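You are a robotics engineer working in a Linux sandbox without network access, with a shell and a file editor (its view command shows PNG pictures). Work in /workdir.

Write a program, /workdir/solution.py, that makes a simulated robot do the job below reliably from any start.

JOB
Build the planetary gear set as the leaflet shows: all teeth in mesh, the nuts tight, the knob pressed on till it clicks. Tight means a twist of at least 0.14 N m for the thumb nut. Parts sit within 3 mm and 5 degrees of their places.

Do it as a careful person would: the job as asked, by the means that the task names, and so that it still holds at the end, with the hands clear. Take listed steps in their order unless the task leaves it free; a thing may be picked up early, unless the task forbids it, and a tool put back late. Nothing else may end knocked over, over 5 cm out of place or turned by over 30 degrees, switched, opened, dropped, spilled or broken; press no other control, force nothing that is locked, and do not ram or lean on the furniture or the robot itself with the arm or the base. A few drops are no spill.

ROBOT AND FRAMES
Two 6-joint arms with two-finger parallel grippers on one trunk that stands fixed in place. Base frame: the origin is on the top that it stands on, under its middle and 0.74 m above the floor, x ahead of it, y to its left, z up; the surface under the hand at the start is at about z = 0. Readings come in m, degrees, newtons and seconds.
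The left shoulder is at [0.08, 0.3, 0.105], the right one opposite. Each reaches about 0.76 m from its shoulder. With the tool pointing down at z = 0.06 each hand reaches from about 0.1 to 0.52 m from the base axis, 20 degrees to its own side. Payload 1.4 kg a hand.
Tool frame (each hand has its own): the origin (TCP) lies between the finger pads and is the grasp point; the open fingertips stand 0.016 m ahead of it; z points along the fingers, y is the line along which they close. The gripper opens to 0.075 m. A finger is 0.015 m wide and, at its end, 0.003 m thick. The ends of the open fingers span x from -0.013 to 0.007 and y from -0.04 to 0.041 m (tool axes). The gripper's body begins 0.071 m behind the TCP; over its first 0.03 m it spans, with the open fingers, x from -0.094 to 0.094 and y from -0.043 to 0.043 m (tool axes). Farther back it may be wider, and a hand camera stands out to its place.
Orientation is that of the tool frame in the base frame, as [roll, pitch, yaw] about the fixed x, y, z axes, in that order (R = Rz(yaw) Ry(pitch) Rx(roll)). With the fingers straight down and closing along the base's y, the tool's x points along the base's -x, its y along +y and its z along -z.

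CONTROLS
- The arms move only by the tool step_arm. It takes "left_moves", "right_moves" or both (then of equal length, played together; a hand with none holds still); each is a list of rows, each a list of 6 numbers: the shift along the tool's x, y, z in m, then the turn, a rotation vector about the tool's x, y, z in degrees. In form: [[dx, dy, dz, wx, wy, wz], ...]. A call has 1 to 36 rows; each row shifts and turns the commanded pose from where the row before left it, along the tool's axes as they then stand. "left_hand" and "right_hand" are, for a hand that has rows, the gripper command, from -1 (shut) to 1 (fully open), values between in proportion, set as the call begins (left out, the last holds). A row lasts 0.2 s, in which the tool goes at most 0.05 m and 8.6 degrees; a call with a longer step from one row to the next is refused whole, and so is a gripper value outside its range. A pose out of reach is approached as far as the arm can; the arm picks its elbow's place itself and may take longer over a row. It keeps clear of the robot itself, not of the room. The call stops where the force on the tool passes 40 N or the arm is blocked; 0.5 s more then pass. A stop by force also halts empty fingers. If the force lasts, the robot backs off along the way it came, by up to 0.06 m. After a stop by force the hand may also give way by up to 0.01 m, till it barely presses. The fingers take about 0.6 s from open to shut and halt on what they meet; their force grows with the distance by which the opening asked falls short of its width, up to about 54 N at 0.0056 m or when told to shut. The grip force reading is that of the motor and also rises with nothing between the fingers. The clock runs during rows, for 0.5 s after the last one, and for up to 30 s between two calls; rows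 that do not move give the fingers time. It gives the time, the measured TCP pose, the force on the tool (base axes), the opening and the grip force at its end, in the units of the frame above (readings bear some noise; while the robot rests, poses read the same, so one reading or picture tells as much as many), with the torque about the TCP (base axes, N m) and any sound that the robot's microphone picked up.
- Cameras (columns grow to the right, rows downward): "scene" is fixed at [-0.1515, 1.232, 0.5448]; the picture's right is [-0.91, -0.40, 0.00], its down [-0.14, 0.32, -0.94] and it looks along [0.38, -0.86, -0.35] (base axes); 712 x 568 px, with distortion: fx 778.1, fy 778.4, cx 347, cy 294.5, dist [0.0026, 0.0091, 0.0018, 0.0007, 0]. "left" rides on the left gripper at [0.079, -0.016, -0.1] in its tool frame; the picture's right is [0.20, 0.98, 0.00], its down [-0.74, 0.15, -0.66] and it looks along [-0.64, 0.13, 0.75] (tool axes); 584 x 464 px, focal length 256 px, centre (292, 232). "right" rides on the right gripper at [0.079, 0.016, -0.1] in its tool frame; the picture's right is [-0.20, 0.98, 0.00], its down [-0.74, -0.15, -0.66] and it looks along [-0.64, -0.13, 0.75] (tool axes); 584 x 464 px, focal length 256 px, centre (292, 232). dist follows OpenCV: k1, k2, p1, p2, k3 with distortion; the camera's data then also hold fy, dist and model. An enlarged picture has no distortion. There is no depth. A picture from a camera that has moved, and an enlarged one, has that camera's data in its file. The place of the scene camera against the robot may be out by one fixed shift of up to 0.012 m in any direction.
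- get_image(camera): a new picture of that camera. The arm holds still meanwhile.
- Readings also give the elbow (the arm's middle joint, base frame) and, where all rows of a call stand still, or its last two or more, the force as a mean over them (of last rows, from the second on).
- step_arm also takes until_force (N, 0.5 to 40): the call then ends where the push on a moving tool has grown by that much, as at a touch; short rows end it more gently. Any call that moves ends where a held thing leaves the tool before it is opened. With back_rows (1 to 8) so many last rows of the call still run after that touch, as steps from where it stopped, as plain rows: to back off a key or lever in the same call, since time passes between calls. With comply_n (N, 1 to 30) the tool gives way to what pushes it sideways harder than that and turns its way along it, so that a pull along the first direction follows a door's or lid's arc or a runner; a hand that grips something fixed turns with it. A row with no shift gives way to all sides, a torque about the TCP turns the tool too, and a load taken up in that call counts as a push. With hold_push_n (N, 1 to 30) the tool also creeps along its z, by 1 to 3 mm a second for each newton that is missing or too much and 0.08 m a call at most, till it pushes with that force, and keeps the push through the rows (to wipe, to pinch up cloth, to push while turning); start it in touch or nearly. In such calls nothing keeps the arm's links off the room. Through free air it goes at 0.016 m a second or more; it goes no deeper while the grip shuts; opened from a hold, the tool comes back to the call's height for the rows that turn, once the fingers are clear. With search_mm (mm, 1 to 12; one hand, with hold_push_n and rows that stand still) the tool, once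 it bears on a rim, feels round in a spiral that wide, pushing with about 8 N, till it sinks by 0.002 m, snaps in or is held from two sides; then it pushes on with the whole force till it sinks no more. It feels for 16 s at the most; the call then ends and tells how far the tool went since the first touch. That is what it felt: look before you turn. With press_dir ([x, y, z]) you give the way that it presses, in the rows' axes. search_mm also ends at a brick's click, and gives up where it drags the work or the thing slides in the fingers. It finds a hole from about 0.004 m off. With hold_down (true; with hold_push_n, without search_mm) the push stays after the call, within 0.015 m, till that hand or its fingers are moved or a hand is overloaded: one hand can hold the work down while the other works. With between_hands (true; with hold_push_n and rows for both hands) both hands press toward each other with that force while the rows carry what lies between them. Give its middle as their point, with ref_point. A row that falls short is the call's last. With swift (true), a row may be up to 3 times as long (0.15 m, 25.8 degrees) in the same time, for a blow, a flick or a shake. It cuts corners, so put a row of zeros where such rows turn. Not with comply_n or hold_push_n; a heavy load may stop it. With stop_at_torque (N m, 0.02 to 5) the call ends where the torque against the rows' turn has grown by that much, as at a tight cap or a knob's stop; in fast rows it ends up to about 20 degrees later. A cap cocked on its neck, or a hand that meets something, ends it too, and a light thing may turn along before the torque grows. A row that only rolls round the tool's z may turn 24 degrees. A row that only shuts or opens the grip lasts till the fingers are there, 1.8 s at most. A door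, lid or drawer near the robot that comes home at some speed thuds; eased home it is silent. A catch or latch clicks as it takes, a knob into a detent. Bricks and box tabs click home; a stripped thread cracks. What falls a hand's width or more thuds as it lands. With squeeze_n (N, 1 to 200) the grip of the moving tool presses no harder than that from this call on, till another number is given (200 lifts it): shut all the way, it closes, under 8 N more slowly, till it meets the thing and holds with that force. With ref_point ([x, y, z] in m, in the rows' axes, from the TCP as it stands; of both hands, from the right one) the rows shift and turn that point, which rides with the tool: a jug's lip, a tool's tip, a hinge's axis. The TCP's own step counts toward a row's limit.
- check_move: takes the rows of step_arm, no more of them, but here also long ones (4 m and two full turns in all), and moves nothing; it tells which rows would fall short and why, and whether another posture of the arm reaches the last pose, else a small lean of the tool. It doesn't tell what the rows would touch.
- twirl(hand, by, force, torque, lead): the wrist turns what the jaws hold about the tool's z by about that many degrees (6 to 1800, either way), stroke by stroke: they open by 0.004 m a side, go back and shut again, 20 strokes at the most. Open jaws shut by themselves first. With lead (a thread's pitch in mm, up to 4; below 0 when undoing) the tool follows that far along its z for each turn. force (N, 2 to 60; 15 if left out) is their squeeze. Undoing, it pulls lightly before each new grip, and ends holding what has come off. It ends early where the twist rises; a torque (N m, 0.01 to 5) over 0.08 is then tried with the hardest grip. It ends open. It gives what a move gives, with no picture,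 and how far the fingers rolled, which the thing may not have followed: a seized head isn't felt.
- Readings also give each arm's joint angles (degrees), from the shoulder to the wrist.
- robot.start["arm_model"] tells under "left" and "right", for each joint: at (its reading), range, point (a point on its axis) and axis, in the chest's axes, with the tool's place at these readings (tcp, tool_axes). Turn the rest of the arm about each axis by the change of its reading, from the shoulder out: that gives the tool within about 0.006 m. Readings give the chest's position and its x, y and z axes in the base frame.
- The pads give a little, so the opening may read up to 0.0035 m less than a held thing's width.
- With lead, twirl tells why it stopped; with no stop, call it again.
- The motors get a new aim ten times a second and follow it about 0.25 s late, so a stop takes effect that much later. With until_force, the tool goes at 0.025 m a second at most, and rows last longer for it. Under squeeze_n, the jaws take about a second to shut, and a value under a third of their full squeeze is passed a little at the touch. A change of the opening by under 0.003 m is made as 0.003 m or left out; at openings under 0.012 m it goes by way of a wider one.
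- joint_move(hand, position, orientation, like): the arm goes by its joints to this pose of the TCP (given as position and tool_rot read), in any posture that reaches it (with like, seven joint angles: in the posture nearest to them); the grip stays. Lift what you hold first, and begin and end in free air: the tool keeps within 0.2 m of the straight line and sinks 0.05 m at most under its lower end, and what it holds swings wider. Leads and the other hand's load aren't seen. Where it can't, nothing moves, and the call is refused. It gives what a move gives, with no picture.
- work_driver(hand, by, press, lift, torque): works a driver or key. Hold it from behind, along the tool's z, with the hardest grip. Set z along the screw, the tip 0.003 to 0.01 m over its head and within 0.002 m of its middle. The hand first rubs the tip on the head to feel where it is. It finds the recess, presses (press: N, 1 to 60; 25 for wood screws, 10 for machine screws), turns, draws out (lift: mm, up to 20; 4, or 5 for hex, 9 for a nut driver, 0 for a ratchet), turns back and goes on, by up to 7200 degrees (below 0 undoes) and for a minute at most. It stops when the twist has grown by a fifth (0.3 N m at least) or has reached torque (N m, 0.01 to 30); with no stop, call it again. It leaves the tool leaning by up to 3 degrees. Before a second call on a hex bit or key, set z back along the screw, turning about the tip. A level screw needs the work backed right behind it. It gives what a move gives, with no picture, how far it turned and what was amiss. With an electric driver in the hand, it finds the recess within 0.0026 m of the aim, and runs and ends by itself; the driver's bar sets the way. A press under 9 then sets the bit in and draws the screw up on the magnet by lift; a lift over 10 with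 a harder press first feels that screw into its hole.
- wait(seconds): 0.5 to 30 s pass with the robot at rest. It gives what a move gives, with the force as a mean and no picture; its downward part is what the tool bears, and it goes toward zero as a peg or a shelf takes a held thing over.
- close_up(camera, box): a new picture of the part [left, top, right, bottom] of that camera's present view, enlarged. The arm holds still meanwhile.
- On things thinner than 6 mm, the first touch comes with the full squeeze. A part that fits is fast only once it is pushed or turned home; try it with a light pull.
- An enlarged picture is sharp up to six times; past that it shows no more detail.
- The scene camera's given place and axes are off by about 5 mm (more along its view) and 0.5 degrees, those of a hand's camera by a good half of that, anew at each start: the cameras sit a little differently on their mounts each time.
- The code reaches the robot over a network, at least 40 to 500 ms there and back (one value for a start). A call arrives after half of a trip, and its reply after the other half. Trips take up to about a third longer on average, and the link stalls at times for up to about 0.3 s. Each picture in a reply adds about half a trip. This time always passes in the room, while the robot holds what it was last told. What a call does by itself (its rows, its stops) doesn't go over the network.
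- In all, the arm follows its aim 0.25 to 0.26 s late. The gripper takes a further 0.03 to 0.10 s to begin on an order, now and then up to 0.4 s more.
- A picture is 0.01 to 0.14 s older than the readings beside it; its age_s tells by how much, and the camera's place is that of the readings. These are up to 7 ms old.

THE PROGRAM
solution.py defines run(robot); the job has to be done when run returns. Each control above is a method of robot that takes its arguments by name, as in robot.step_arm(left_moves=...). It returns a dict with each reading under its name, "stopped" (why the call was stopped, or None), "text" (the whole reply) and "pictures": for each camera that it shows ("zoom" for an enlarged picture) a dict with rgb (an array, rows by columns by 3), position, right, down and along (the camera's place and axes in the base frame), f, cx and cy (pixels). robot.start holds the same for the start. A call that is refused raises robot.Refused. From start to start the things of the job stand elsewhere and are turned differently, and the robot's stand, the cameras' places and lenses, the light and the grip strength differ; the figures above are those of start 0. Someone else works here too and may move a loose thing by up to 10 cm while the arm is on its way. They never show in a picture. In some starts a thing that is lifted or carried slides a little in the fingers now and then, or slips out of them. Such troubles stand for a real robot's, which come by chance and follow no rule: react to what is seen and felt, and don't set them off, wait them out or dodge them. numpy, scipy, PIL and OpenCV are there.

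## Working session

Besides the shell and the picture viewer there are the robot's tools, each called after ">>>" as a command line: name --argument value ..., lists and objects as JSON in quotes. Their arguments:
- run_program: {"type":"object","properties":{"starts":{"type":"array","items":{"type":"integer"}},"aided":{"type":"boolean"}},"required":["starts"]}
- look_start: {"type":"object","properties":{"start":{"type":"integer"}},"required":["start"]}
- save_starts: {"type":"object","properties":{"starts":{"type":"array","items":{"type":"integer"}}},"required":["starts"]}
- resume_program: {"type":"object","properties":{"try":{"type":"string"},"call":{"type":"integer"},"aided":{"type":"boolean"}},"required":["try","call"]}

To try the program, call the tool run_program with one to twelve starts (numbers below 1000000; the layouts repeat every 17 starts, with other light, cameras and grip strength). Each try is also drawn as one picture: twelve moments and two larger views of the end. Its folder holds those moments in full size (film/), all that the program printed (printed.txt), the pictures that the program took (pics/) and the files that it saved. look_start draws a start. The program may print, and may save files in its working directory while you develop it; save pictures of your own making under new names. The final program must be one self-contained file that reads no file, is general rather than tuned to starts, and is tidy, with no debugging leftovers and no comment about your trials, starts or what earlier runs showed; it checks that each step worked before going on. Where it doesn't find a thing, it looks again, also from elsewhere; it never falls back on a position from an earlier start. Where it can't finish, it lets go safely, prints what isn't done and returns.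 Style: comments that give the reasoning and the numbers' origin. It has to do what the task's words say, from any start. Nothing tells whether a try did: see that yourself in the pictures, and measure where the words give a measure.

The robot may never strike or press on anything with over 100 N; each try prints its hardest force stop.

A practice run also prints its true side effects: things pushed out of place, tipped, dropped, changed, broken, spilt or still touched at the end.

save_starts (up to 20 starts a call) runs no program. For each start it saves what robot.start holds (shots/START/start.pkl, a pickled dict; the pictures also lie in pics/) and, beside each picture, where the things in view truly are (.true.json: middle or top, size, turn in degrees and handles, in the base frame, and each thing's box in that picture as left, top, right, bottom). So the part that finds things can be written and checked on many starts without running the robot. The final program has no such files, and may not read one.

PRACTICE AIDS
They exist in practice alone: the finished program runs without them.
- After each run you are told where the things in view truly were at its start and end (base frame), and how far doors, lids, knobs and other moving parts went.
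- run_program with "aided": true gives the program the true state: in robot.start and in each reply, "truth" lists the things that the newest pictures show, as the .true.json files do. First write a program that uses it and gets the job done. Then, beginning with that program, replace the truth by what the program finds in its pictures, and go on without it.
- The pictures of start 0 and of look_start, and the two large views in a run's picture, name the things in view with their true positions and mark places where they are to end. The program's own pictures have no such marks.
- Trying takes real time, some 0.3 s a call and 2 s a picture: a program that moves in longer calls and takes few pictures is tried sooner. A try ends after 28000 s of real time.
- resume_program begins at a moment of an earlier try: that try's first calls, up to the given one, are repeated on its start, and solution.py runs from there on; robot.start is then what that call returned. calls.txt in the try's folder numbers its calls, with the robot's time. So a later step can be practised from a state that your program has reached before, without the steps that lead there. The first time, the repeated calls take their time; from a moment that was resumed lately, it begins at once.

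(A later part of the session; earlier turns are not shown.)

```bash
cd /workdir/dev; cat src/70_handle.py
```

```text
# ---------------------------------------------------------------- picking up and putting down


class Grip:
    """How a part is held: its width there, the fingertips' height over its foot, and the sites (x, y, yaw) on it.

    Each site serves again after each of so many equal turns about the part's axis.
    """

    def __init__(self, width, height, sites=((0, 0, 0),), turns=24):
        self.width, self.height, self.sites = width, height, sites
        self.turns = np.arange(turns) * TAU / turns

    def holds(self, tilt):
        """The tool's poses in the part's frame. A tilted hand stands on one corner of its fingertips."""
        corner, behind = (0.0075, 0.0068) if tilt >= 0 else (-0.006, -0.0068)
        tool = shift(-behind * (1 - abs(tilt) / rad(60)), 0, 0) @ turn(1, np.pi - tilt) @ shift(-corner, 0, -TIP)
        return [standing(x, y, self.height, yaw) @ tool for x, y, yaw in self.sites]


# Gears are held by their hubs, the ring by its wall, the carrier by an arm, and the long spacer above a planet's hub.
GRIPS = {
    SHORT: Grip(0.016, 0.0015),
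    BEARING: Grip(0.022, 0.001),
    PLANET: Grip(0.029, 0.014),
    SUN: Grip(0.018, 0.02),
    RING: Grip(0.013, 0.0025, [(0.0612, 0, TAU / 4), (0.0612, 0, -TAU / 4)]),
    LONG: Grip(0.0146, 0.0185),
    CARRIER: Grip(0.022, 0.001, [(0, 0.03, TAU / 4), (0, 0.03, -TAU / 4)], 3),
    NUT: Grip(0.026, 0.004),
    KNOB: Grip(0.042, 0.030),
}
HOOKS = {RING: (-0.046, 0, 0.008), CARRIER: (0, 0, 0.004)}  # where the shut fingertips go to drag them
PLAY = 0.012  # how much wider than a part the fingers stand when they come down round it
RELEASE = 0.005  # and when they let it go on the stand
LOOK = 0.055  # height from which a part on the table is looked at; above all loose parts
ENTRY = POST_TOP + 0.012  # height of a part's foot on its way over the posts
CLEAR = 0.103  # above everything on the stand, the knob included
# Tilting the hand lengthens its reach, but takes the camera down: past 30 degrees it sees the stand too flat.
MOUNT_TILTS = rad([0, 10, 20, 30])
TILTS = rad([0, 10, 20, 30, -15, 40, -25, 45, 50, 55])
HEADINGS = rad(np.arange(0, 360, 15))


def raised(tool, height, slant=0.5):
    """The tool lifted by this height, and drawn back against its tilt, which spares reach."""
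    return shift(*-slant * height * tool[:2, 2], height) @ tool


def stations(room, poses, hold, heights, slant, least, enough, spare=rad(5)):
    """Yields those poses of a part that the hand can serve, with a gap of at least least at all these heights.

    The best come first: with a gap of enough, the wrist near its middle and the elbow bent.
    """
    found = []
    for pose in poses:
        path = [room.arm.joints(raised(pose @ hold, height, slant), spare) for height in heights]
        if all(q is not None for q in path):
            gap = enough
            for q in path:
                gap = room.gap(q, gap) if gap > least else gap
            if gap > least:
                found.append((0.3 * abs(path[0][5]) - 1.5 * min(path[-1][2], rad(55)) - 3 * gap / enough, pose, path))
    for _, pose, path in sorted(found, key=lambda station: station[0]):
        if room.allows([tucked(path[-1]), path[-1], path[0]]):
            yield pose


def some(found, count=1):
    return list(itertools.islice(found, count))


def turned(shape, pose):
    return [pose @ turn(2, angle) for angle in GRIPS[shape].turns]


def girth(thing):
    """A thing's width where the fingers take it. A fallen part is taken by its waist."""
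    return 2 * thing.shape.radius + 0.001 if thing.fallen else GRIPS[thing.shape].width


def table_stations(bench, arm, thing, hold, poses, least=0.003, spare=rad(5)):
    room = bench.room(arm, girth(thing) + PLAY, without=thing)
    return stations(room, poses, hold, (0, 0.02, LOOK), 0.5, least, 0.015, spare)


def stand_stations(bench, shape, hold, seat, least=0.001, spare=rad(6)):
    room = bench.room(bench.builder, GRIPS[shape].width + RELEASE)
    heights = np.linspace(0, ENTRY - seat[2, 3], 4)
    return some(stations(room, turned(shape, bench.stand @ seat), hold, heights, 0, least, 0.006, spare))


def sight(bench, arm, thing, search):
    """Corrects a loose part's pose from an enlarged picture.

    If it isn't there as charted, it may be of another kind or have fallen over; else the surroundings are looked over.
    """
    shape, fallen = thing.shape, thing.fallen
    doubt = leeway(shape, 0.01, 0.1) if fallen else np.multiply(leeway(shape, 0.01, 0.01), (1, 1, 0.3, 1, 1, 1))
    for _ in range(2):
        picture = photograph(arm, surroundings(shape, thing.pose, search + 0.002))
        fit = (fit_any_turn if search > 0.005 else Fit)(picture, shape, thing.pose, doubt, bench.cover(arm), search)
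        LOG('sight', shape.name, (fit.pose[:3, 3] - thing.pose[:3, 3]) * 1e3, 'z', fit.pose[2, 3] * 1e3, fit=fit)
        if fit.quality > PRESENT and abs(fit.pose[2, 3] - thing.pose[2, 3]) < 0.015:
            thing.pose = fit.pose if fallen else levelled(fit.pose)
            return
        search += 0.01
    fit, thing.votes = bench.blobs(picture).identify(thing.place), {}
    rise(arm)
    if fit:
        thing.confirm(fit.shape, fit.pose)
    else:
        thing.misses += 1
        bench.look_round(thing.place)
    raise Trouble("the %s is not as it was seen" % shape.name)


def first_search(bench, arm, thing):
    """How far off a part may have been charted: that grows with the range, and the helper is less well calibrated."""
    return 0.015 + 0.05 * max(0, norm(thing.place - arm.base) - 0.45) + 0.01 * (arm is not bench.builder)


def inspect(arm):
    """Finds how the load lies in the fingers; it may have slid."""
    load = arm.load
    picture = photograph(arm, surroundings(load.shape, arm.pose @ load.pose, 0.008))
    guess = picture.tool @ load.pose
    fit = Fit(picture, load.shape, guess, leeway(load.shape, 0.001, 0.01), search=0.002)
    slid = fit_any_turn(picture, load.shape, guess, leeway(load.shape, 0.004, 0.1), search=0.007)
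    LOG('held', load.shape.name, ((inv(picture.tool) @ fit.pose)[:3, 3] - load.pose[:3, 3]) * 1e3, 'lean', np.degrees(lean_of(fit.pose)), 'slid', slid.quality, ((inv(picture.tool) @ slid.pose)[:3, 3] - load.pose[:3, 3]) * 1e3, np.degrees(lean_of(slid.pose)), fit=fit)
    if slid.quality > fit.quality + 0.08:
        fit = slid
    if fit.quality < PRESENT:
        raise Trouble("the %s lies badly in the fingers" % load.shape.name)
    load.pose = inv(picture.tool) @ fit.pose


def pick(bench, arm, thing, hold, pose):
    """Takes a thing off the table, with this hold on it as if it stood at pose."""
    shape, width = thing.shape, girth(thing)
    LOG('==== pick', shape.name, arm.name, thing.place * 1e3, 'r', norm(thing.place - arm.base), 'tilt', np.degrees(np.pi - lean_of(pose @ hold)))
    bench.reach(arm, raised(pose @ hold, LOOK), width + PLAY)
    over = Body((shape.solids, pose)).top - Body(*hand_groups(pose @ hold, width)[:2]).bottom + 0.005
    for search, height in ((first_search(bench, arm, thing), over), (0.003, 0)):
        sight(bench, arm, thing, search)
        spin = yaw_of(inv(thing.pose) @ pose)
        pose = thing.pose @ turn(2, spin - wrap(spin, shape.period) if shape is CARRIER else spin)
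        on_table = shift(0, 0, -Body((shape.solids, pose)).bottom) @ pose
        if height and not some(table_stations(bench, arm, thing, hold, [on_table], -0.002, 0)):
            raise Trouble("the %s has to be taken another way" % shape.name)
        arm.glide(raised(pose @ hold, height))
    arm.settle(pose @ hold, 0.001, 0.001, 3)
    LOG('at grasp', (arm.pose[:3, 3] - (pose @ hold)[:3, 3]) * 1e3, arm.force)
    if norm((arm.pose - pose @ hold)[:3, 3]) > 0.005:
        raise Trouble("the fingers do not get down round the %s" % shape.name)
    arm.grip(0)
    LOG('closed', arm.width * 1e3, (arm.pose[:3, 3] - (pose @ hold)[:3, 3]) * 1e3, arm.force)
    if not -0.0045 < arm.width - width < 0.002:  # the pads give by up to 3.5 mm
        arm.grip(width + PLAY)
        raise Trouble("the fingers did not close on the %s as they should" % shape.name)
    arm.load = Thing(shape, inv(arm.pose) @ thing.pose)
    arm.load.pose[1, 3] = inv(hold)[1, 3]  # the fingers have drawn it to their middle
    arm.load.origin = thing.pose
    bench.loose.remove(thing)
    bench.stale = True
    arm.glide(raised(arm.pose, LOOK))
    inspect(arm)


def put_down(bench, arm, pose):
    """Stands the load on the table, feeling for its top."""
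    load = arm.load
    LOG('==== put down', load.shape.name, pose[:3, 3] * 1e3)
    bench.reach(arm, raised(pose @ inv(load.pose), LOOK))
    with contextlib.suppress(Trouble):
        inspect(arm)
    arm.glide(raised(pose @ inv(load.pose), 0.012))
    arm.settle(raised(pose @ inv(load.pose), 0.012), 0.003, 0.003, 2)
    arm.sink(0.03)
    arm.ease()
    thing, arm.load = Thing(load.shape, pose), None
    thing.confirm(load.shape, arm.pose @ load.pose)
    bench.loose.append(thing)
    arm.grip(arm.width + 0.002 + PLAY)
    arm.glide(raised(arm.pose, LOOK))


def rise(arm):
    """Draws the hand up till it and its load are clear of the work, or as far as it can: straight up if possible."""
    lowest = act(arm.pose, [(0, 0, TIP)] + ([arm.load.pose[:3, 3]] if arm.load else []))[:, 2].min()
    for share, slant in itertools.product((1, 0.6, 0.3), (0, 0.5, 1.5)):
        path = arm.line_to(raised(arm.pose, share * (CLEAR - lowest), slant))
        if lowest < CLEAR - 0.003 and all(q is not None for q in path):
            arm.follow(path, 0.015, 1)
            return


# ---------------------------------------------------------------- getting a part within easy reach


def grasps(bench, arm, things, tilt, holds, tried):
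    """Ways (arm, thing, hold, pose) to take one of these things at this tilt, unless that failed before."""
    for thing, hold in itertools.product(sorted(things, key=lambda thing: norm(thing.place - arm.base)), holds):
        key = arm.name, *thing.place.round(2), tilt
        if key not in tried:
            for pose in some(table_stations(bench, arm, thing, hold, turned(thing.shape, standing(*thing.place, 0, yaw_of(thing.pose))))):
                yield key, (arm, thing, hold, pose)


def staging(bench, arm, thing, hold, mounting, lean=0.0):
    """A pose on bare wood, apart from everything, where this arm can put the thing and the builder can take it."""
    places = bench.builder.base + grid(0.44, 0.02)
    reach, radius = norm(places - bench.builder.base, axis=1), thing.shape.radius
    footprint = np.vstack([circle(radius + 0.02, 12), circle(radius / 2, 6)])
    fit = (bench.table.shares(places[:, None] + footprint)[..., 0].min(1) > 0.6) & (reach > 0.17) & (reach < 0.5)
    for other in bench.around() + [Thing(STAND, bench.stand)]:
        fit &= norm(places - other.place, axis=1) > radius + other.shape.radius + 0.025
    cost = np.abs(reach - 0.3) + 0.6 * np.abs(norm(places - arm.base, axis=1) - 0.3) + 0.2 * norm(places - thing.place, axis=1)
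    for place in places[fit][np.argsort(cost[fit])][:120:3]:
        # A part that stays on its side is left with its top toward the builder, who can then stand it up.
        yaws = [yaw for yaw in HEADINGS if lean < rad(60) or np.cos(yaw - bearing_of(bench.builder.base - place)) > 0.2]
        poses = [standing(*place, 0, yaw) @ thing.shape.lying(lean) for yaw in yaws]
        for pose in some(table_stations(bench, arm, thing, hold, poses, 0.008), 2):
            there = [Thing(thing.shape, levelled(pose))]
            if any(next(grasps(bench, bench.builder, there, tilt, holds, ()), None) for tilt, holds in mounting):
                return pose
    return None


def put_away(bench, arm):
    """Puts the load down on a free spot, or failing that where it came from."""
    shape, origin = arm.load.shape, arm.load.origin
    spot = staging(bench, arm, Thing(shape, origin), inv(arm.load.pose), [(0.0, GRIPS[shape].holds(0.0))])
    put_down(bench, arm, origin if spot is None else spot)


def relay(bench, things, mounting, tried):
    """Moves one of these things to where the builder can take it with a mounting hold; tells whether it could."""
    helper = bench.other(bench.builder)
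    for arm in bench.arms:
        bench.park(arm)
    choices = sorted(itertools.product(TILTS, bench.arms), key=lambda choice: abs(choice[0]) + rad(15) * (choice[1] is helper))
    for tilt, arm in choices:
        for key, (_, thing, hold, pose) in grasps(bench, arm, things, tilt, GRIPS[things[0].shape].holds(tilt), tried):
            if bench.stale:
                bench.table, bench.stale = TableMap(), False
                bench.notice(bench.sweep(bench.builder))
                return True
            spot = staging(bench, arm, thing, hold, mounting)
            if spot is not None:
                tried.add(key)
                pick(bench, arm, thing, hold, pose)
                # The spot was planned for the hold, whereas the load's frame goes with its teeth.
                put_down(bench, arm, spot @ turn(2, yaw_of(hold @ arm.load.pose)))
                return True
    return False


def stand_up(bench, thing, mounting, tried):
    """Turns a fallen part toward upright, taking it with the hand tilted one way and putting it down tilted the other.

    That turns it by 90 degrees at most. Short of its tipping point it rights itself; a part on its head takes two turns.
    Tells whether it could.
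    """
    if FALLS[thing.shape] == [90] and thing.pose[:2, 2] @ (thing.place - bench.builder.base) > 0:
        thing.pose = thing.pose @ shift(0, 0, thing.shape.height) @ turn(1, np.pi)  # either end will do as its top
    shape, lean, waist = thing.shape, lean_of(thing.pose), act(thing.pose, (0, 0, thing.shape.waist))
    lying, tipping = shape.lying(lean), np.arctan2(norm(shape.solids[0].corners[0, :2]), shape.waist)
    headings = HEADINGS if lean > rad(160) else [bearing_of(thing.pose[:2, 2])]
    poses = [standing(*waist[:2], 0, heading) @ lying for heading in headings]
    grip = Grip(girth(thing), max(0.001, act(lying, (0, 0, shape.waist))[2] - 0.008), [(0, 0, 0), (0, 0, np.pi)])
    for goal in [0, 0.3 * tipping, 0.6 * tipping, *rad(FALLS[shape])]:
        for arm, tilt in itertools.product(bench.arms, [*TILTS, rad(-30), rad(-35)]):
            for hold in (inv(lying) @ hold for hold in grip.holds(tilt)):
                key, tool = (arm.name, *thing.place.round(2), tilt), shape.lying(goal) @ hold
                if key in tried or Body(*hand_groups(tool, grip.width)).bottom < -0.002 or Body((PALM + CAMERA, tool)).bottom < 0.008:
                    continue
                for pose in some(table_stations(bench, arm, thing, hold, poses)):
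                    spot = staging(bench, arm, thing, hold, mounting, goal)
                    if spot is not None:
                        tried.add(key)
                        LOG('==== stand up', shape.name, np.degrees([lean, goal, tilt]))
                        pick(bench, arm, thing, hold, pose)
                        put_down(bench, arm, spot @ turn(2, yaw_of(hold @ arm.load.pose)))
                        return True
    return False


def rake(bench, thing, tried):
    """Drags the ring or the carrier from too far out, or too near an arm's foot, for any grasp; tells whether it could.

    The shut fingers reach farthest on their side, with the camera out of the table's way. They hook the ring
    inside its wall and the carrier in its hole.
    """
    arm, hook = min(bench.arms, key=lambda arm: norm(arm.base - thing.place)), HOOKS.get(thing.shape)
    reach = norm(thing.place - arm.base)
    bearing = bearing_of(thing.place - arm.base) + np.pi * (reach < 0.2)
    if hook is None or 0.2 < reach < 0.55:
        return False
    for pull, tilt, swerve, roll in itertools.product((0.1, 0.06, 0.03), rad([25, 45, 50, 55, 60, 64]), rad([0, 25, -25]), (1, -1)):
        key, pose = (*thing.place.round(2), tilt), standing(*thing.place, 0, bearing)
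        hold = hand_pose(hook, 0, tilt) @ turn(2, roll * TAU / 4) @ shift(0, 0, -TIP)
        way = polar(-pull, bearing + swerve)
        room = bench.room(arm, 0, Thing(thing.shape, inv(hold) @ inv(pose) @ thing.pose), thing)
        poses = [shift(*share * way, 0) @ pose for share in np.linspace(0, 1, 5)]
        if key not in tried and all(some(stations(room, [pose], hold, (0, 0.02, LOOK), 0.8, 0.003, 0.01, rad(0.5))) for pose in poses):
            break
    else:
        return False
    tried.add(key)
    LOG('==== rake', thing.shape.name, thing.place * 1e3, pull, np.degrees([tilt, swerve]), roll)
    bench.reach(arm, raised(pose @ hold, LOOK, 0.8), 0)
    for search, height in ((first_search(bench, arm, thing), 0.02), (0.004, 0.012)):
        sight(bench, arm, thing, search)
        tool = standing(*thing.pose[:3, 3], bearing) @ hold
        arm.glide(raised(tool, height, 0))
    arm.settle(raised(tool, 0.012, 0), 0.002, 0.003, 3)
    arm.sink(0.012)
    start = arm.pose
    arm.glide(shift(*way, 0) @ start, 0.008)
    LOG('raked', (arm.pose[:3, 3] - start[:3, 3]) * 1e3, arm.force)
    thing.pose, thing.votes, bench.stale = shift(*way, 0) @ thing.pose, {}, True
    arm.ease()
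    rise(arm)
    bench.look_round(thing.place)
    return True


def make_way(bench, thing, tried):
    """Moves the nearest neighbour, on the robot's side if there is one, away from a thing that can't be got at."""
    toward = (bench.builder.base - thing.place) / norm(bench.builder.base - thing.place)
    for other in sorted(bench.around(thing), key=lambda other: norm(other.place - thing.place - 0.08 * toward))[:3]:
        mounting = [(tilt, GRIPS[other.shape].holds(tilt)) for tilt in MOUNT_TILTS]
        if norm(other.place - thing.place) < 0.3 and other.weight > 0.1 and not other.fallen and relay(bench, [other], mounting, tried):
            return True
    return False


def fetch(bench, shape, mounting, tried):
    """One move toward having a part in the builder's hand. Mounting lists the holds that will do, by their tilt."""
    bench.park(bench.other(bench.builder))
    if shape in FALLS and all(thing.misses for thing in bench.spare(shape)):
        bench.reconsider(shape)
    things = bench.spare(shape)
    if any(stand_up(bench, thing, mounting, tried) for thing in things if thing.fallen):
        return
    upright = [thing for thing in things if not thing.fallen]
    if upright and upright[0].misses < 2 + len(tried) % 2:
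        for tilt, holds in mounting:
            for key, way in grasps(bench, bench.builder, upright, tilt, holds, tried):
                tried.add(key)
                pick(bench, *way)
                return
        if relay(bench, upright, mounting, tried) or any(rake(bench, thing, tried) for thing in upright):
            return
    if things and (bench.weed() or any(make_way(bench, thing, tried) for thing in things if thing.misses < 2)):
        return
    bench.search(sum(key[0] == "search" for key in tried))
    tried.add(("search", len(tried)))


def hoe(bench, thing):
    """Drags a far thing in with the ring, which hangs from the level hand like a hoe's blade."""
    arm, ring = bench.builder, bench.builder.load
    held = bearing_of(inv(ring.pose)[:2, 3])
    # The blade's edge is the lowest point of the ring's top face; its x points up and its z toward the robot.
    edge = inv(ring.pose @ standing(*polar(-RING.radius, held), RING.height, held))
    room = bench.room(arm, arm.width, ring, thing)

    def at(bearing, lean, back, height):
        behind = standing(*thing.pose[:3, 3], bearing) @ shift(thing.shape.radius + 0.008 - back, 0, 0.004 + height)
        return behind @ turn(1, -TAU / 4 - lean) @ edge

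    ways = itertools.product((0.14, 0.1, 0.07), rad([0, 10, -10, 20, -20]), rad([0, 4, 8, 12]))
    for pull, swerve, lean in ways:
        way = bearing_of(thing.place - arm.base) + swerve, lean
        path = [arm.joints(at(*way, back, height), rad(1)) for height in (0, 0.04) for back in np.linspace(-0.008, pull + 0.03, 8)]
        if all(q is not None and room.gap(q) > 0.003 for q in path):
            break
    else:
        raise Trouble("the %s is out of reach" % thing.shape.name)
    LOG('==== hoe', thing.shape.name, thing.place * 1e3, pull, np.degrees([swerve, lean]))
    over = thing.shape.height + 0.008
    bench.reach(arm, at(*way, pull, max(over, 0.03)))
    inspect(arm)
    sight(bench, arm, thing, first_search(bench, arm, thing))
    arm.glide(at(*way, 0.05, over))
    arm.glide(at(*way, 0, over))
    arm.settle(at(*way, 0, 0), 0.003, 0.0015)
    LOG('behind', (arm.pose - at(*way, 0, 0))[:3, 3] * 1e3, arm.force)
    for back in np.linspace(0, pull, 5)[1:]:
        arm.glide(at(*way, back, 0), 0.008)
        LOG('  drag', (arm.pose - at(*way, back, 0))[:3, 3] * 1e3, arm.force)
    arm.glide(at(*way, pull - 0.01, 0.05))
    thing.pose, thing.votes, bench.stale = shift(*polar(0.008 - pull, way[0]), 0) @ thing.pose, {}, True
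    put_away(bench, arm)
    bench.look_round(thing.place + polar(0.03, way[0]))
```

```bash
cd /workdir/dev; cat src/80_build.py
```

```text
# ---------------------------------------------------------------- building

NUT_START, NUT_SEAT, PITCH = 0.071, 0.064, 0.00125  # a nut's foot where its thread begins and ends
NUT_OPENING = 0.038


def rock(arm, radius):
    """Rocks the load by half a tooth either way and leads it round a small circle, so that it finds its way in."""
    start, pivot = arm.pose, shift(*(arm.pose @ arm.load.pose)[:3, 3])
    swing, path = min(0.25, 0.004 / arm.load.shape.radius), []
    for phase in np.linspace(0, 2 * TAU, 17)[1:]:
        aside = shift(*polar(radius * (phase < 2 * TAU), phase), 0)
        path.append(arm.joints(aside @ pivot @ turn(2, swing * np.sin(0.75 * phase)) @ inv(pivot) @ start, rad(-2)))
    arm.follow(path, 0.004, 2)


def work_down(arm, stand, goal, enough):
    """Lowers the load toward the height goal, rocking it where it is held up; tells whether it got below enough."""
    def height():
        return (inv(stand) @ arm.pose @ arm.load.pose)[2, 3]

    for radius in (0, 0.0012, 0.0022, 0.0022):
        if radius:
            rock(arm, radius)
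            LOG('  rocked', radius * 1e3, height() * 1e3, arm.force)
        if arm.force[2] < 3 or not radius:
            arm.sink(height() - goal)
        if height() < enough:
            return True
    return False


def see_on_stand(bench, arm, shape, pose, margin=0.008):
    picture = photograph(arm, surroundings(shape, pose, margin))
    cover = [group for group in bench.cover(arm) if norm(group[1][:3, 3] - pose[:3, 3]) > 0.012 or group[0] is not shape.solids]
    fit = fit_any_turn(picture, shape, pose, leeway(shape, 0.002, 0.01), cover, 0.003)
    LOG('seen', shape.name, to_vector(inv(pose) @ fit.pose)[:3] * 1e3, 'z', fit.pose[2, 3] * 1e3, fit=fit)
    return fit


def meshed(bench, stand, seat):
    """The ring's seat, turned by half a tooth at most so that its gaps lie over the planets' teeth.

    With the posts a third of a turn apart, that is where 38 ring turns less 14 planet turns make half a turn.
    """
    fits = [see_on_stand(bench, bench.builder, PLANET, stand @ thing.pose) for thing in bench.built if thing.shape is PLANET]
    phase = np.angle(sum(fit.quality ** 2 * fit.count * np.exp(14j * yaw_of(inv(stand) @ fit.pose)) for fit in fits))
    LOG('mesh', np.degrees([wrap(14 * yaw_of(inv(stand) @ fit.pose) - phase) for fit in fits]), np.degrees(wrap(phase + np.pi - 38 * yaw_of(seat))))
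    return seat @ turn(2, wrap((phase + np.pi) / 38 - yaw_of(seat), RING.period))


def mount(bench, seat, gates):
    """Brings the builder's load to its seat, and lets it go. Gates are the heights at which it can catch."""
    arm, shape, level = bench.builder, bench.builder.load.shape, seat[2, 3]
    poses = stand_stations(bench, shape, inv(arm.load.pose), seat, -0.003, rad(3))
    if not poses:
        raise Trouble("the %s can't be put on as it is held" % shape.name)
    seat, stand = inv(bench.stand) @ poses[0], bench.stand

    def at(height):
        return stand @ shift(0, 0, height - level) @ seat @ inv(arm.load.pose)

    bench.reach(arm, at(ENTRY))
    stand = bench.view_stand(arm)
    inspect(arm)
    for gate in gates:
        goal = level if gate == gates[-1] else gate - 0.006
        for attempt in range(3):
            if (inv(stand) @ arm.pose @ arm.load.pose)[2, 3] > gate + 0.002 or attempt:
                if gate < POST_TOP - 0.015 or attempt:
                    arm.glide(at(gate + 0.008 + 0.004 * attempt), 0.01)
                    stand = bench.view_stand(arm)
                    inspect(arm)
                if shape is RING:
                    seat = meshed(bench, stand, seat)
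                arm.settle(at(gate + 0.004), 0.0006, 0.0015)
            LOG('gate', gate * 1e3, (inv(stand @ seat) @ arm.pose @ arm.load.pose)[:3, 3] * 1e3 + (0, 0, level * 1e3), arm.force)
            done = work_down(arm, stand, goal, min(gate - 0.0035, goal + 0.003))
            arm.ease()
            if done:
                break
        else:
            raise Trouble("the %s does not go on" % shape.name)
    LOG('seat', level * 1e3, (inv(stand @ seat) @ arm.pose @ arm.load.pose)[:3, 3] * 1e3, arm.force, arm.torque * 100)
    arm.load = None
    arm.grip(GRIPS[shape].width + RELEASE)
    arm.glide(shift(0, 0, max(ENTRY - level, shape.height + 0.008) - GRIPS[shape].height) @ arm.pose)


def seated(bench, shape, seat):
    """Whether a part of this kind is seen on its seat, from where the hand is or else from elsewhere."""
    arm = bench.builder
    for attempt in range(3):
        if attempt:
            bench.look_at(arm, (bench.stand @ seat)[:2, 3])
        stand = bench.view_stand(arm)
        fit = see_on_stand(bench, arm, shape, stand @ seat)
        found = inv(stand) @ fit.pose
        if fit.quality > PRESENT and norm(found[:3, 3] - seat[:3, 3]) < 0.003:
            bench.built.append(Thing(shape, standing(*seat[:3, 3], yaw_of(found))))
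            return True
    return False


def recover(bench, trouble):
    """Gets the hands clear and empty after trouble, and finds what went astray."""
    for arm in bench.arms:
        lost = arm.load and arm.width < 0.004
        place = arm.pose[:2, 3]
        if lost:
            arm.load = None
        arm.ease()
        rise(arm)
        if arm.load:
            put_away(bench, arm)
        if lost:
            bench.look_round(place)
    if isinstance(trouble, Astray):
        bench.find_stand()


def persist(bench, task, tries):
    """Repeats a task, with a recovery after any trouble, until it tells that it is done."""
    for _ in range(tries):
        try:
            if task():
                return
        except Trouble as trouble:
            print("Trying again:", trouble)
            LOG('TROUBLE', str(trouble))
            with contextlib.suppress(Trouble):
                recover(bench, trouble)
    raise Trouble("it did not work out in %d tries" % tries)


def gather(bench):
    """Brings in whatever lies beyond the fingers' reach, while the ring is still free to serve as a hoe."""
    tried = set()

    def task():
        far = [thing for shape in KIT if shape not in HOOKS for thing in bench.spare(shape)
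               if thing.weight > 0.2 and min(norm(thing.place - arm.base) for arm in bench.arms) > 0.67]
        if far and bench.builder.load:
            hoe(bench, far[0])
        elif far:
            fetch(bench, RING, [(0.0, GRIPS[RING].holds(0.0))], tried)
        return not far

    with contextlib.suppress(Trouble):
        persist(bench, task, 12)
    recover(bench, None)


def install(bench, shape, seat, gates):
    tried, unseen = set(), []

    def task():
        if not unseen and not bench.builder.load:
            mounting = [(tilt, [hold for hold in GRIPS[shape].holds(tilt) if stand_stations(bench, shape, hold, seat)])
                        for tilt in MOUNT_TILTS]
            fetch(bench, shape, mounting, tried)
        if bench.builder.load:
            unseen.append(seat)  # even a part that slips out on the way down may land on its seat
            mount(bench, seat, gates)
        if unseen:
            done = seated(bench, shape, seat)
            unseen.clear()
            return done
        return False

    persist(bench, task, 20)


def swing(bench, nut):
    """The longest turn that the hand can make round a nut: its hold, and its yaws, clockwise."""
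    room, best = bench.room(bench.builder, NUT_OPENING), (0, None, [])
    yaws = bearing_of(nut[:2, 3] - bench.builder.base) - rad(np.arange(-150, 151, 7.5))
    for tilt in MOUNT_TILTS:
        hold = GRIPS[NUT].holds(tilt)[0]
        free = [bool(some(stations(room, [standing(*nut[:2, 3], NUT_SEAT, yaw)], hold, (0, 0.01), 0, 0.001, 0.002))) for yaw in yaws]
        for is_free, run in itertools.groupby(zip(free, yaws), key=lambda pair: pair[0]):
            run = [yaw for _, yaw in run]
            best = max(best, (is_free * (len(run) - 10 * tilt), hold, run), key=lambda choice: choice[0])
        if len(best[2]) > 26:
            break
    if len(best[2]) < 4:
        raise Trouble("the hand has no room to turn the nut")
    return best[1:]


def screw(bench, thing):
    """Runs a nut down and tightens it, stroke by stroke; tells whether it is tight.

    Its twist grows to 0.2 N m within some 20 degrees of meeting the carrier, and steeply after that. The reading
    is good to 0.1 N m, so 0.35 N m read is safely over the 0.14 N m asked for.
    """
    arm, nut = bench.builder, bench.stand @ thing.pose
    hold, yaws = swing(bench, nut)
    LOG('==== screw', len(yaws) * 7.5, np.degrees(np.pi - lean_of(hold)))

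    def at(yaw, height=0.0):
        return standing(*nut[:2, 3], nut[2, 3] + height, yaw) @ hold

    above = [yaw for yaw in yaws if arm.joints(at(yaw, 0.018), rad(3)) is not None]
    yaw = above[0] if above else yaws[0]
    bench.reach(arm, at(yaw, 0.018), NUT_OPENING)
    nut = bench.view_stand(arm) @ thing.pose
    arm.glide(at(yaw, 0.003))
    for _ in range(int(1.5 * (NUT_START - NUT_SEAT) / PITCH * TAU / (yaws[0] - yaws[-1])) + 3):
        arm.follow([arm.joints(at(back, 0.001), rad(-2)) for back in yaws[::-1] if back >= yaw], rest=1)
        fit = see_on_stand(bench, arm, NUT, nut, 0.006)
        if fit.quality < PRESENT:
            raise Astray("the nut is not where it was")
        nut = levelled(fit.pose)
        thing.pose[2, 3] = nut[2, 3]
        arm.settle(at(yaws[0]), 0.001, 0.0015, 3)
        arm.grip(0)
        if arm.width < GRIPS[NUT].width - 0.004:
            arm.grip(NUT_OPENING)
            raise Trouble("the fingers missed the nut")
        # The stroke leans on the nut by a millimetre, so that its thread takes.
        stroke = [arm.joints(at(yaw, PITCH * (yaw - yaws[0]) / TAU - 0.001), rad(-2)) for yaw in yaws[1:]]
        try:
            stopped = arm.follow(stroke, expected="torque", stop_at_torque=0.15)
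            LOG('stroke', stopped, np.degrees(wrap(yaw_of(arm.pose @ inv(hold)) - yaws[-1])), (arm.pose @ inv(hold) - nut)[:3, 3] * 1e3, arm.force, arm.torque * 100)
            tight = stopped and nut[2, 3] < NUT_SEAT + 0.003 and twist(arm, nut)
        finally:
            arm.grip(NUT_OPENING)
        yaw = yaws[0] + wrap(yaw_of(arm.pose @ inv(hold)) - yaws[0] + np.pi - 0.5) - np.pi + 0.5
        if tight:
            fit = see_on_stand(bench, arm, NUT, nut, 0.006)
            thing.pose[2, 3] = NUT_SEAT
            rise(arm)
            return fit.quality > PRESENT and fit.pose[2, 3] < NUT_SEAT + 0.0025
    rise(arm)
    return False


def twist(arm, nut):
    """Turns the held nut on in small steps; tells whether the twist got to the full amount."""
    pivot = shift(*nut[:3, 3])
    for _ in range(12):
        q = arm.joints(pivot @ turn(2, rad(-3)) @ inv(pivot) @ arm.pose, rad(1))
        if q is None:
            break
        arm.follow([q], rest=2)
        LOG('  twist', arm.torque * 100, arm.force, arm.width * 1e3)
        if arm.torque[2] > 0.35:
            return True
    return False


def press(bench, thing):
    """Presses on the middle of the knob with the shut fingertips; tells whether it clicked."""
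    arm, knob = bench.builder, bench.stand @ thing.pose
    room, tips = bench.room(arm, 0), Grip(0, KNOB.height + 0.002)
    ways = some((pose, hold) for tilt in TILTS for hold in tips.holds(tilt)
                for pose in stations(room, turned(KNOB, knob), hold, (0, 0.012), 0, 0.0005, 0.002))
    if not ways:
        raise Trouble("the knob is out of reach")
    pose, hold = ways[0]
    bench.reach(arm, raised(pose @ hold, 0.012, 0), 0)
    fit = see_on_stand(bench, arm, KNOB, bench.view_stand(arm) @ thing.pose)
    if fit.quality < PRESENT:
        raise Astray("the knob is not where it was")
    tool = standing(*fit.pose[:3, 3], yaw_of(pose)) @ hold
    arm.settle(raised(tool, 0.003, 0), 0.001, 0.002)
    for _ in range(20):
        # Each leg adds 3 to 5 N, and sets the yielding wrist upright again. The robot itself stops at 40 N.
        stopped = arm.glide(raised(tool, arm.pose[2, 3] - tool[2, 3] - 0.005, 0), 0.003, 2, expected="force")
        LOG('  press', (arm.pose[:3, 3] - tool[:3, 3]) * 1e3, arm.force, arm.heard)
        if stopped or clicked(arm):
            break
    arm.ease()
    arm.glide(raised(tool, 0.012, 0), 0.005)
    return clicked(arm)


def clicked(arm):
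    return "snap" in arm.heard or "click" in arm.heard


# The leaflet's steps: the part, its seats, the height of its foot there, and the heights at which it can catch
# on the way down (the top of a post, of a bearing, of the middle pin, of the planets' teeth, of the carrier, of the sun).
MIDDLE = np.zeros((1, 2))
STEPS = [
    (SHORT, POSTS, DISC_TOP, [POST_TOP]),
    (BEARING, POSTS, 0.022, [POST_TOP]),
    (PLANET, POSTS, 0.022, [0.029]),
    (SUN, MIDDLE, 0.022, [PIN_TOP, 0.034]),
    (RING, MIDDLE, 0.022, [0.034]),
    (LONG, POSTS, 0.029, [POST_TOP]),
    (CARRIER, MIDDLE, 0.055, [POST_TOP]),
    (NUT, POSTS, NUT_START, [POST_TOP]),
    (KNOB, MIDDLE, 0.053, [0.063, 0.060]),
]


def build(bench, shape, places, level, gates):
    for place in places:
        bench.builder.heard = ""
        install(bench, shape, shift(*place, level), gates)
        thing = bench.built[-1]
        if shape is NUT:
            persist(bench, lambda: screw(bench, thing), 4)
        if shape is KNOB:
            persist(bench, lambda: clicked(bench.builder) or press(bench, thing), 4)


def withdraw(bench):
    """Puts down whatever is still held, and parks the arms."""
    with contextlib.suppress(Trouble):
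        recover(bench, None)
    for arm in bench.arms:
        with contextlib.suppress(Trouble):
            bench.park(arm)


def run(robot):
    bench, steps = Bench(robot), list(STEPS)
    try:
        bench.survey()
        gather(bench)
        while steps:
            build(bench, *steps[0])
            steps.pop(0)
        print("The gear set is built: nuts tight, knob clicked on.")
    except Trouble as trouble:
        print("Not done: %s (%s)." % (", ".join(step[0].name for step in steps), trouble))
    if bench.stand is not None:
        withdraw(bench)
```

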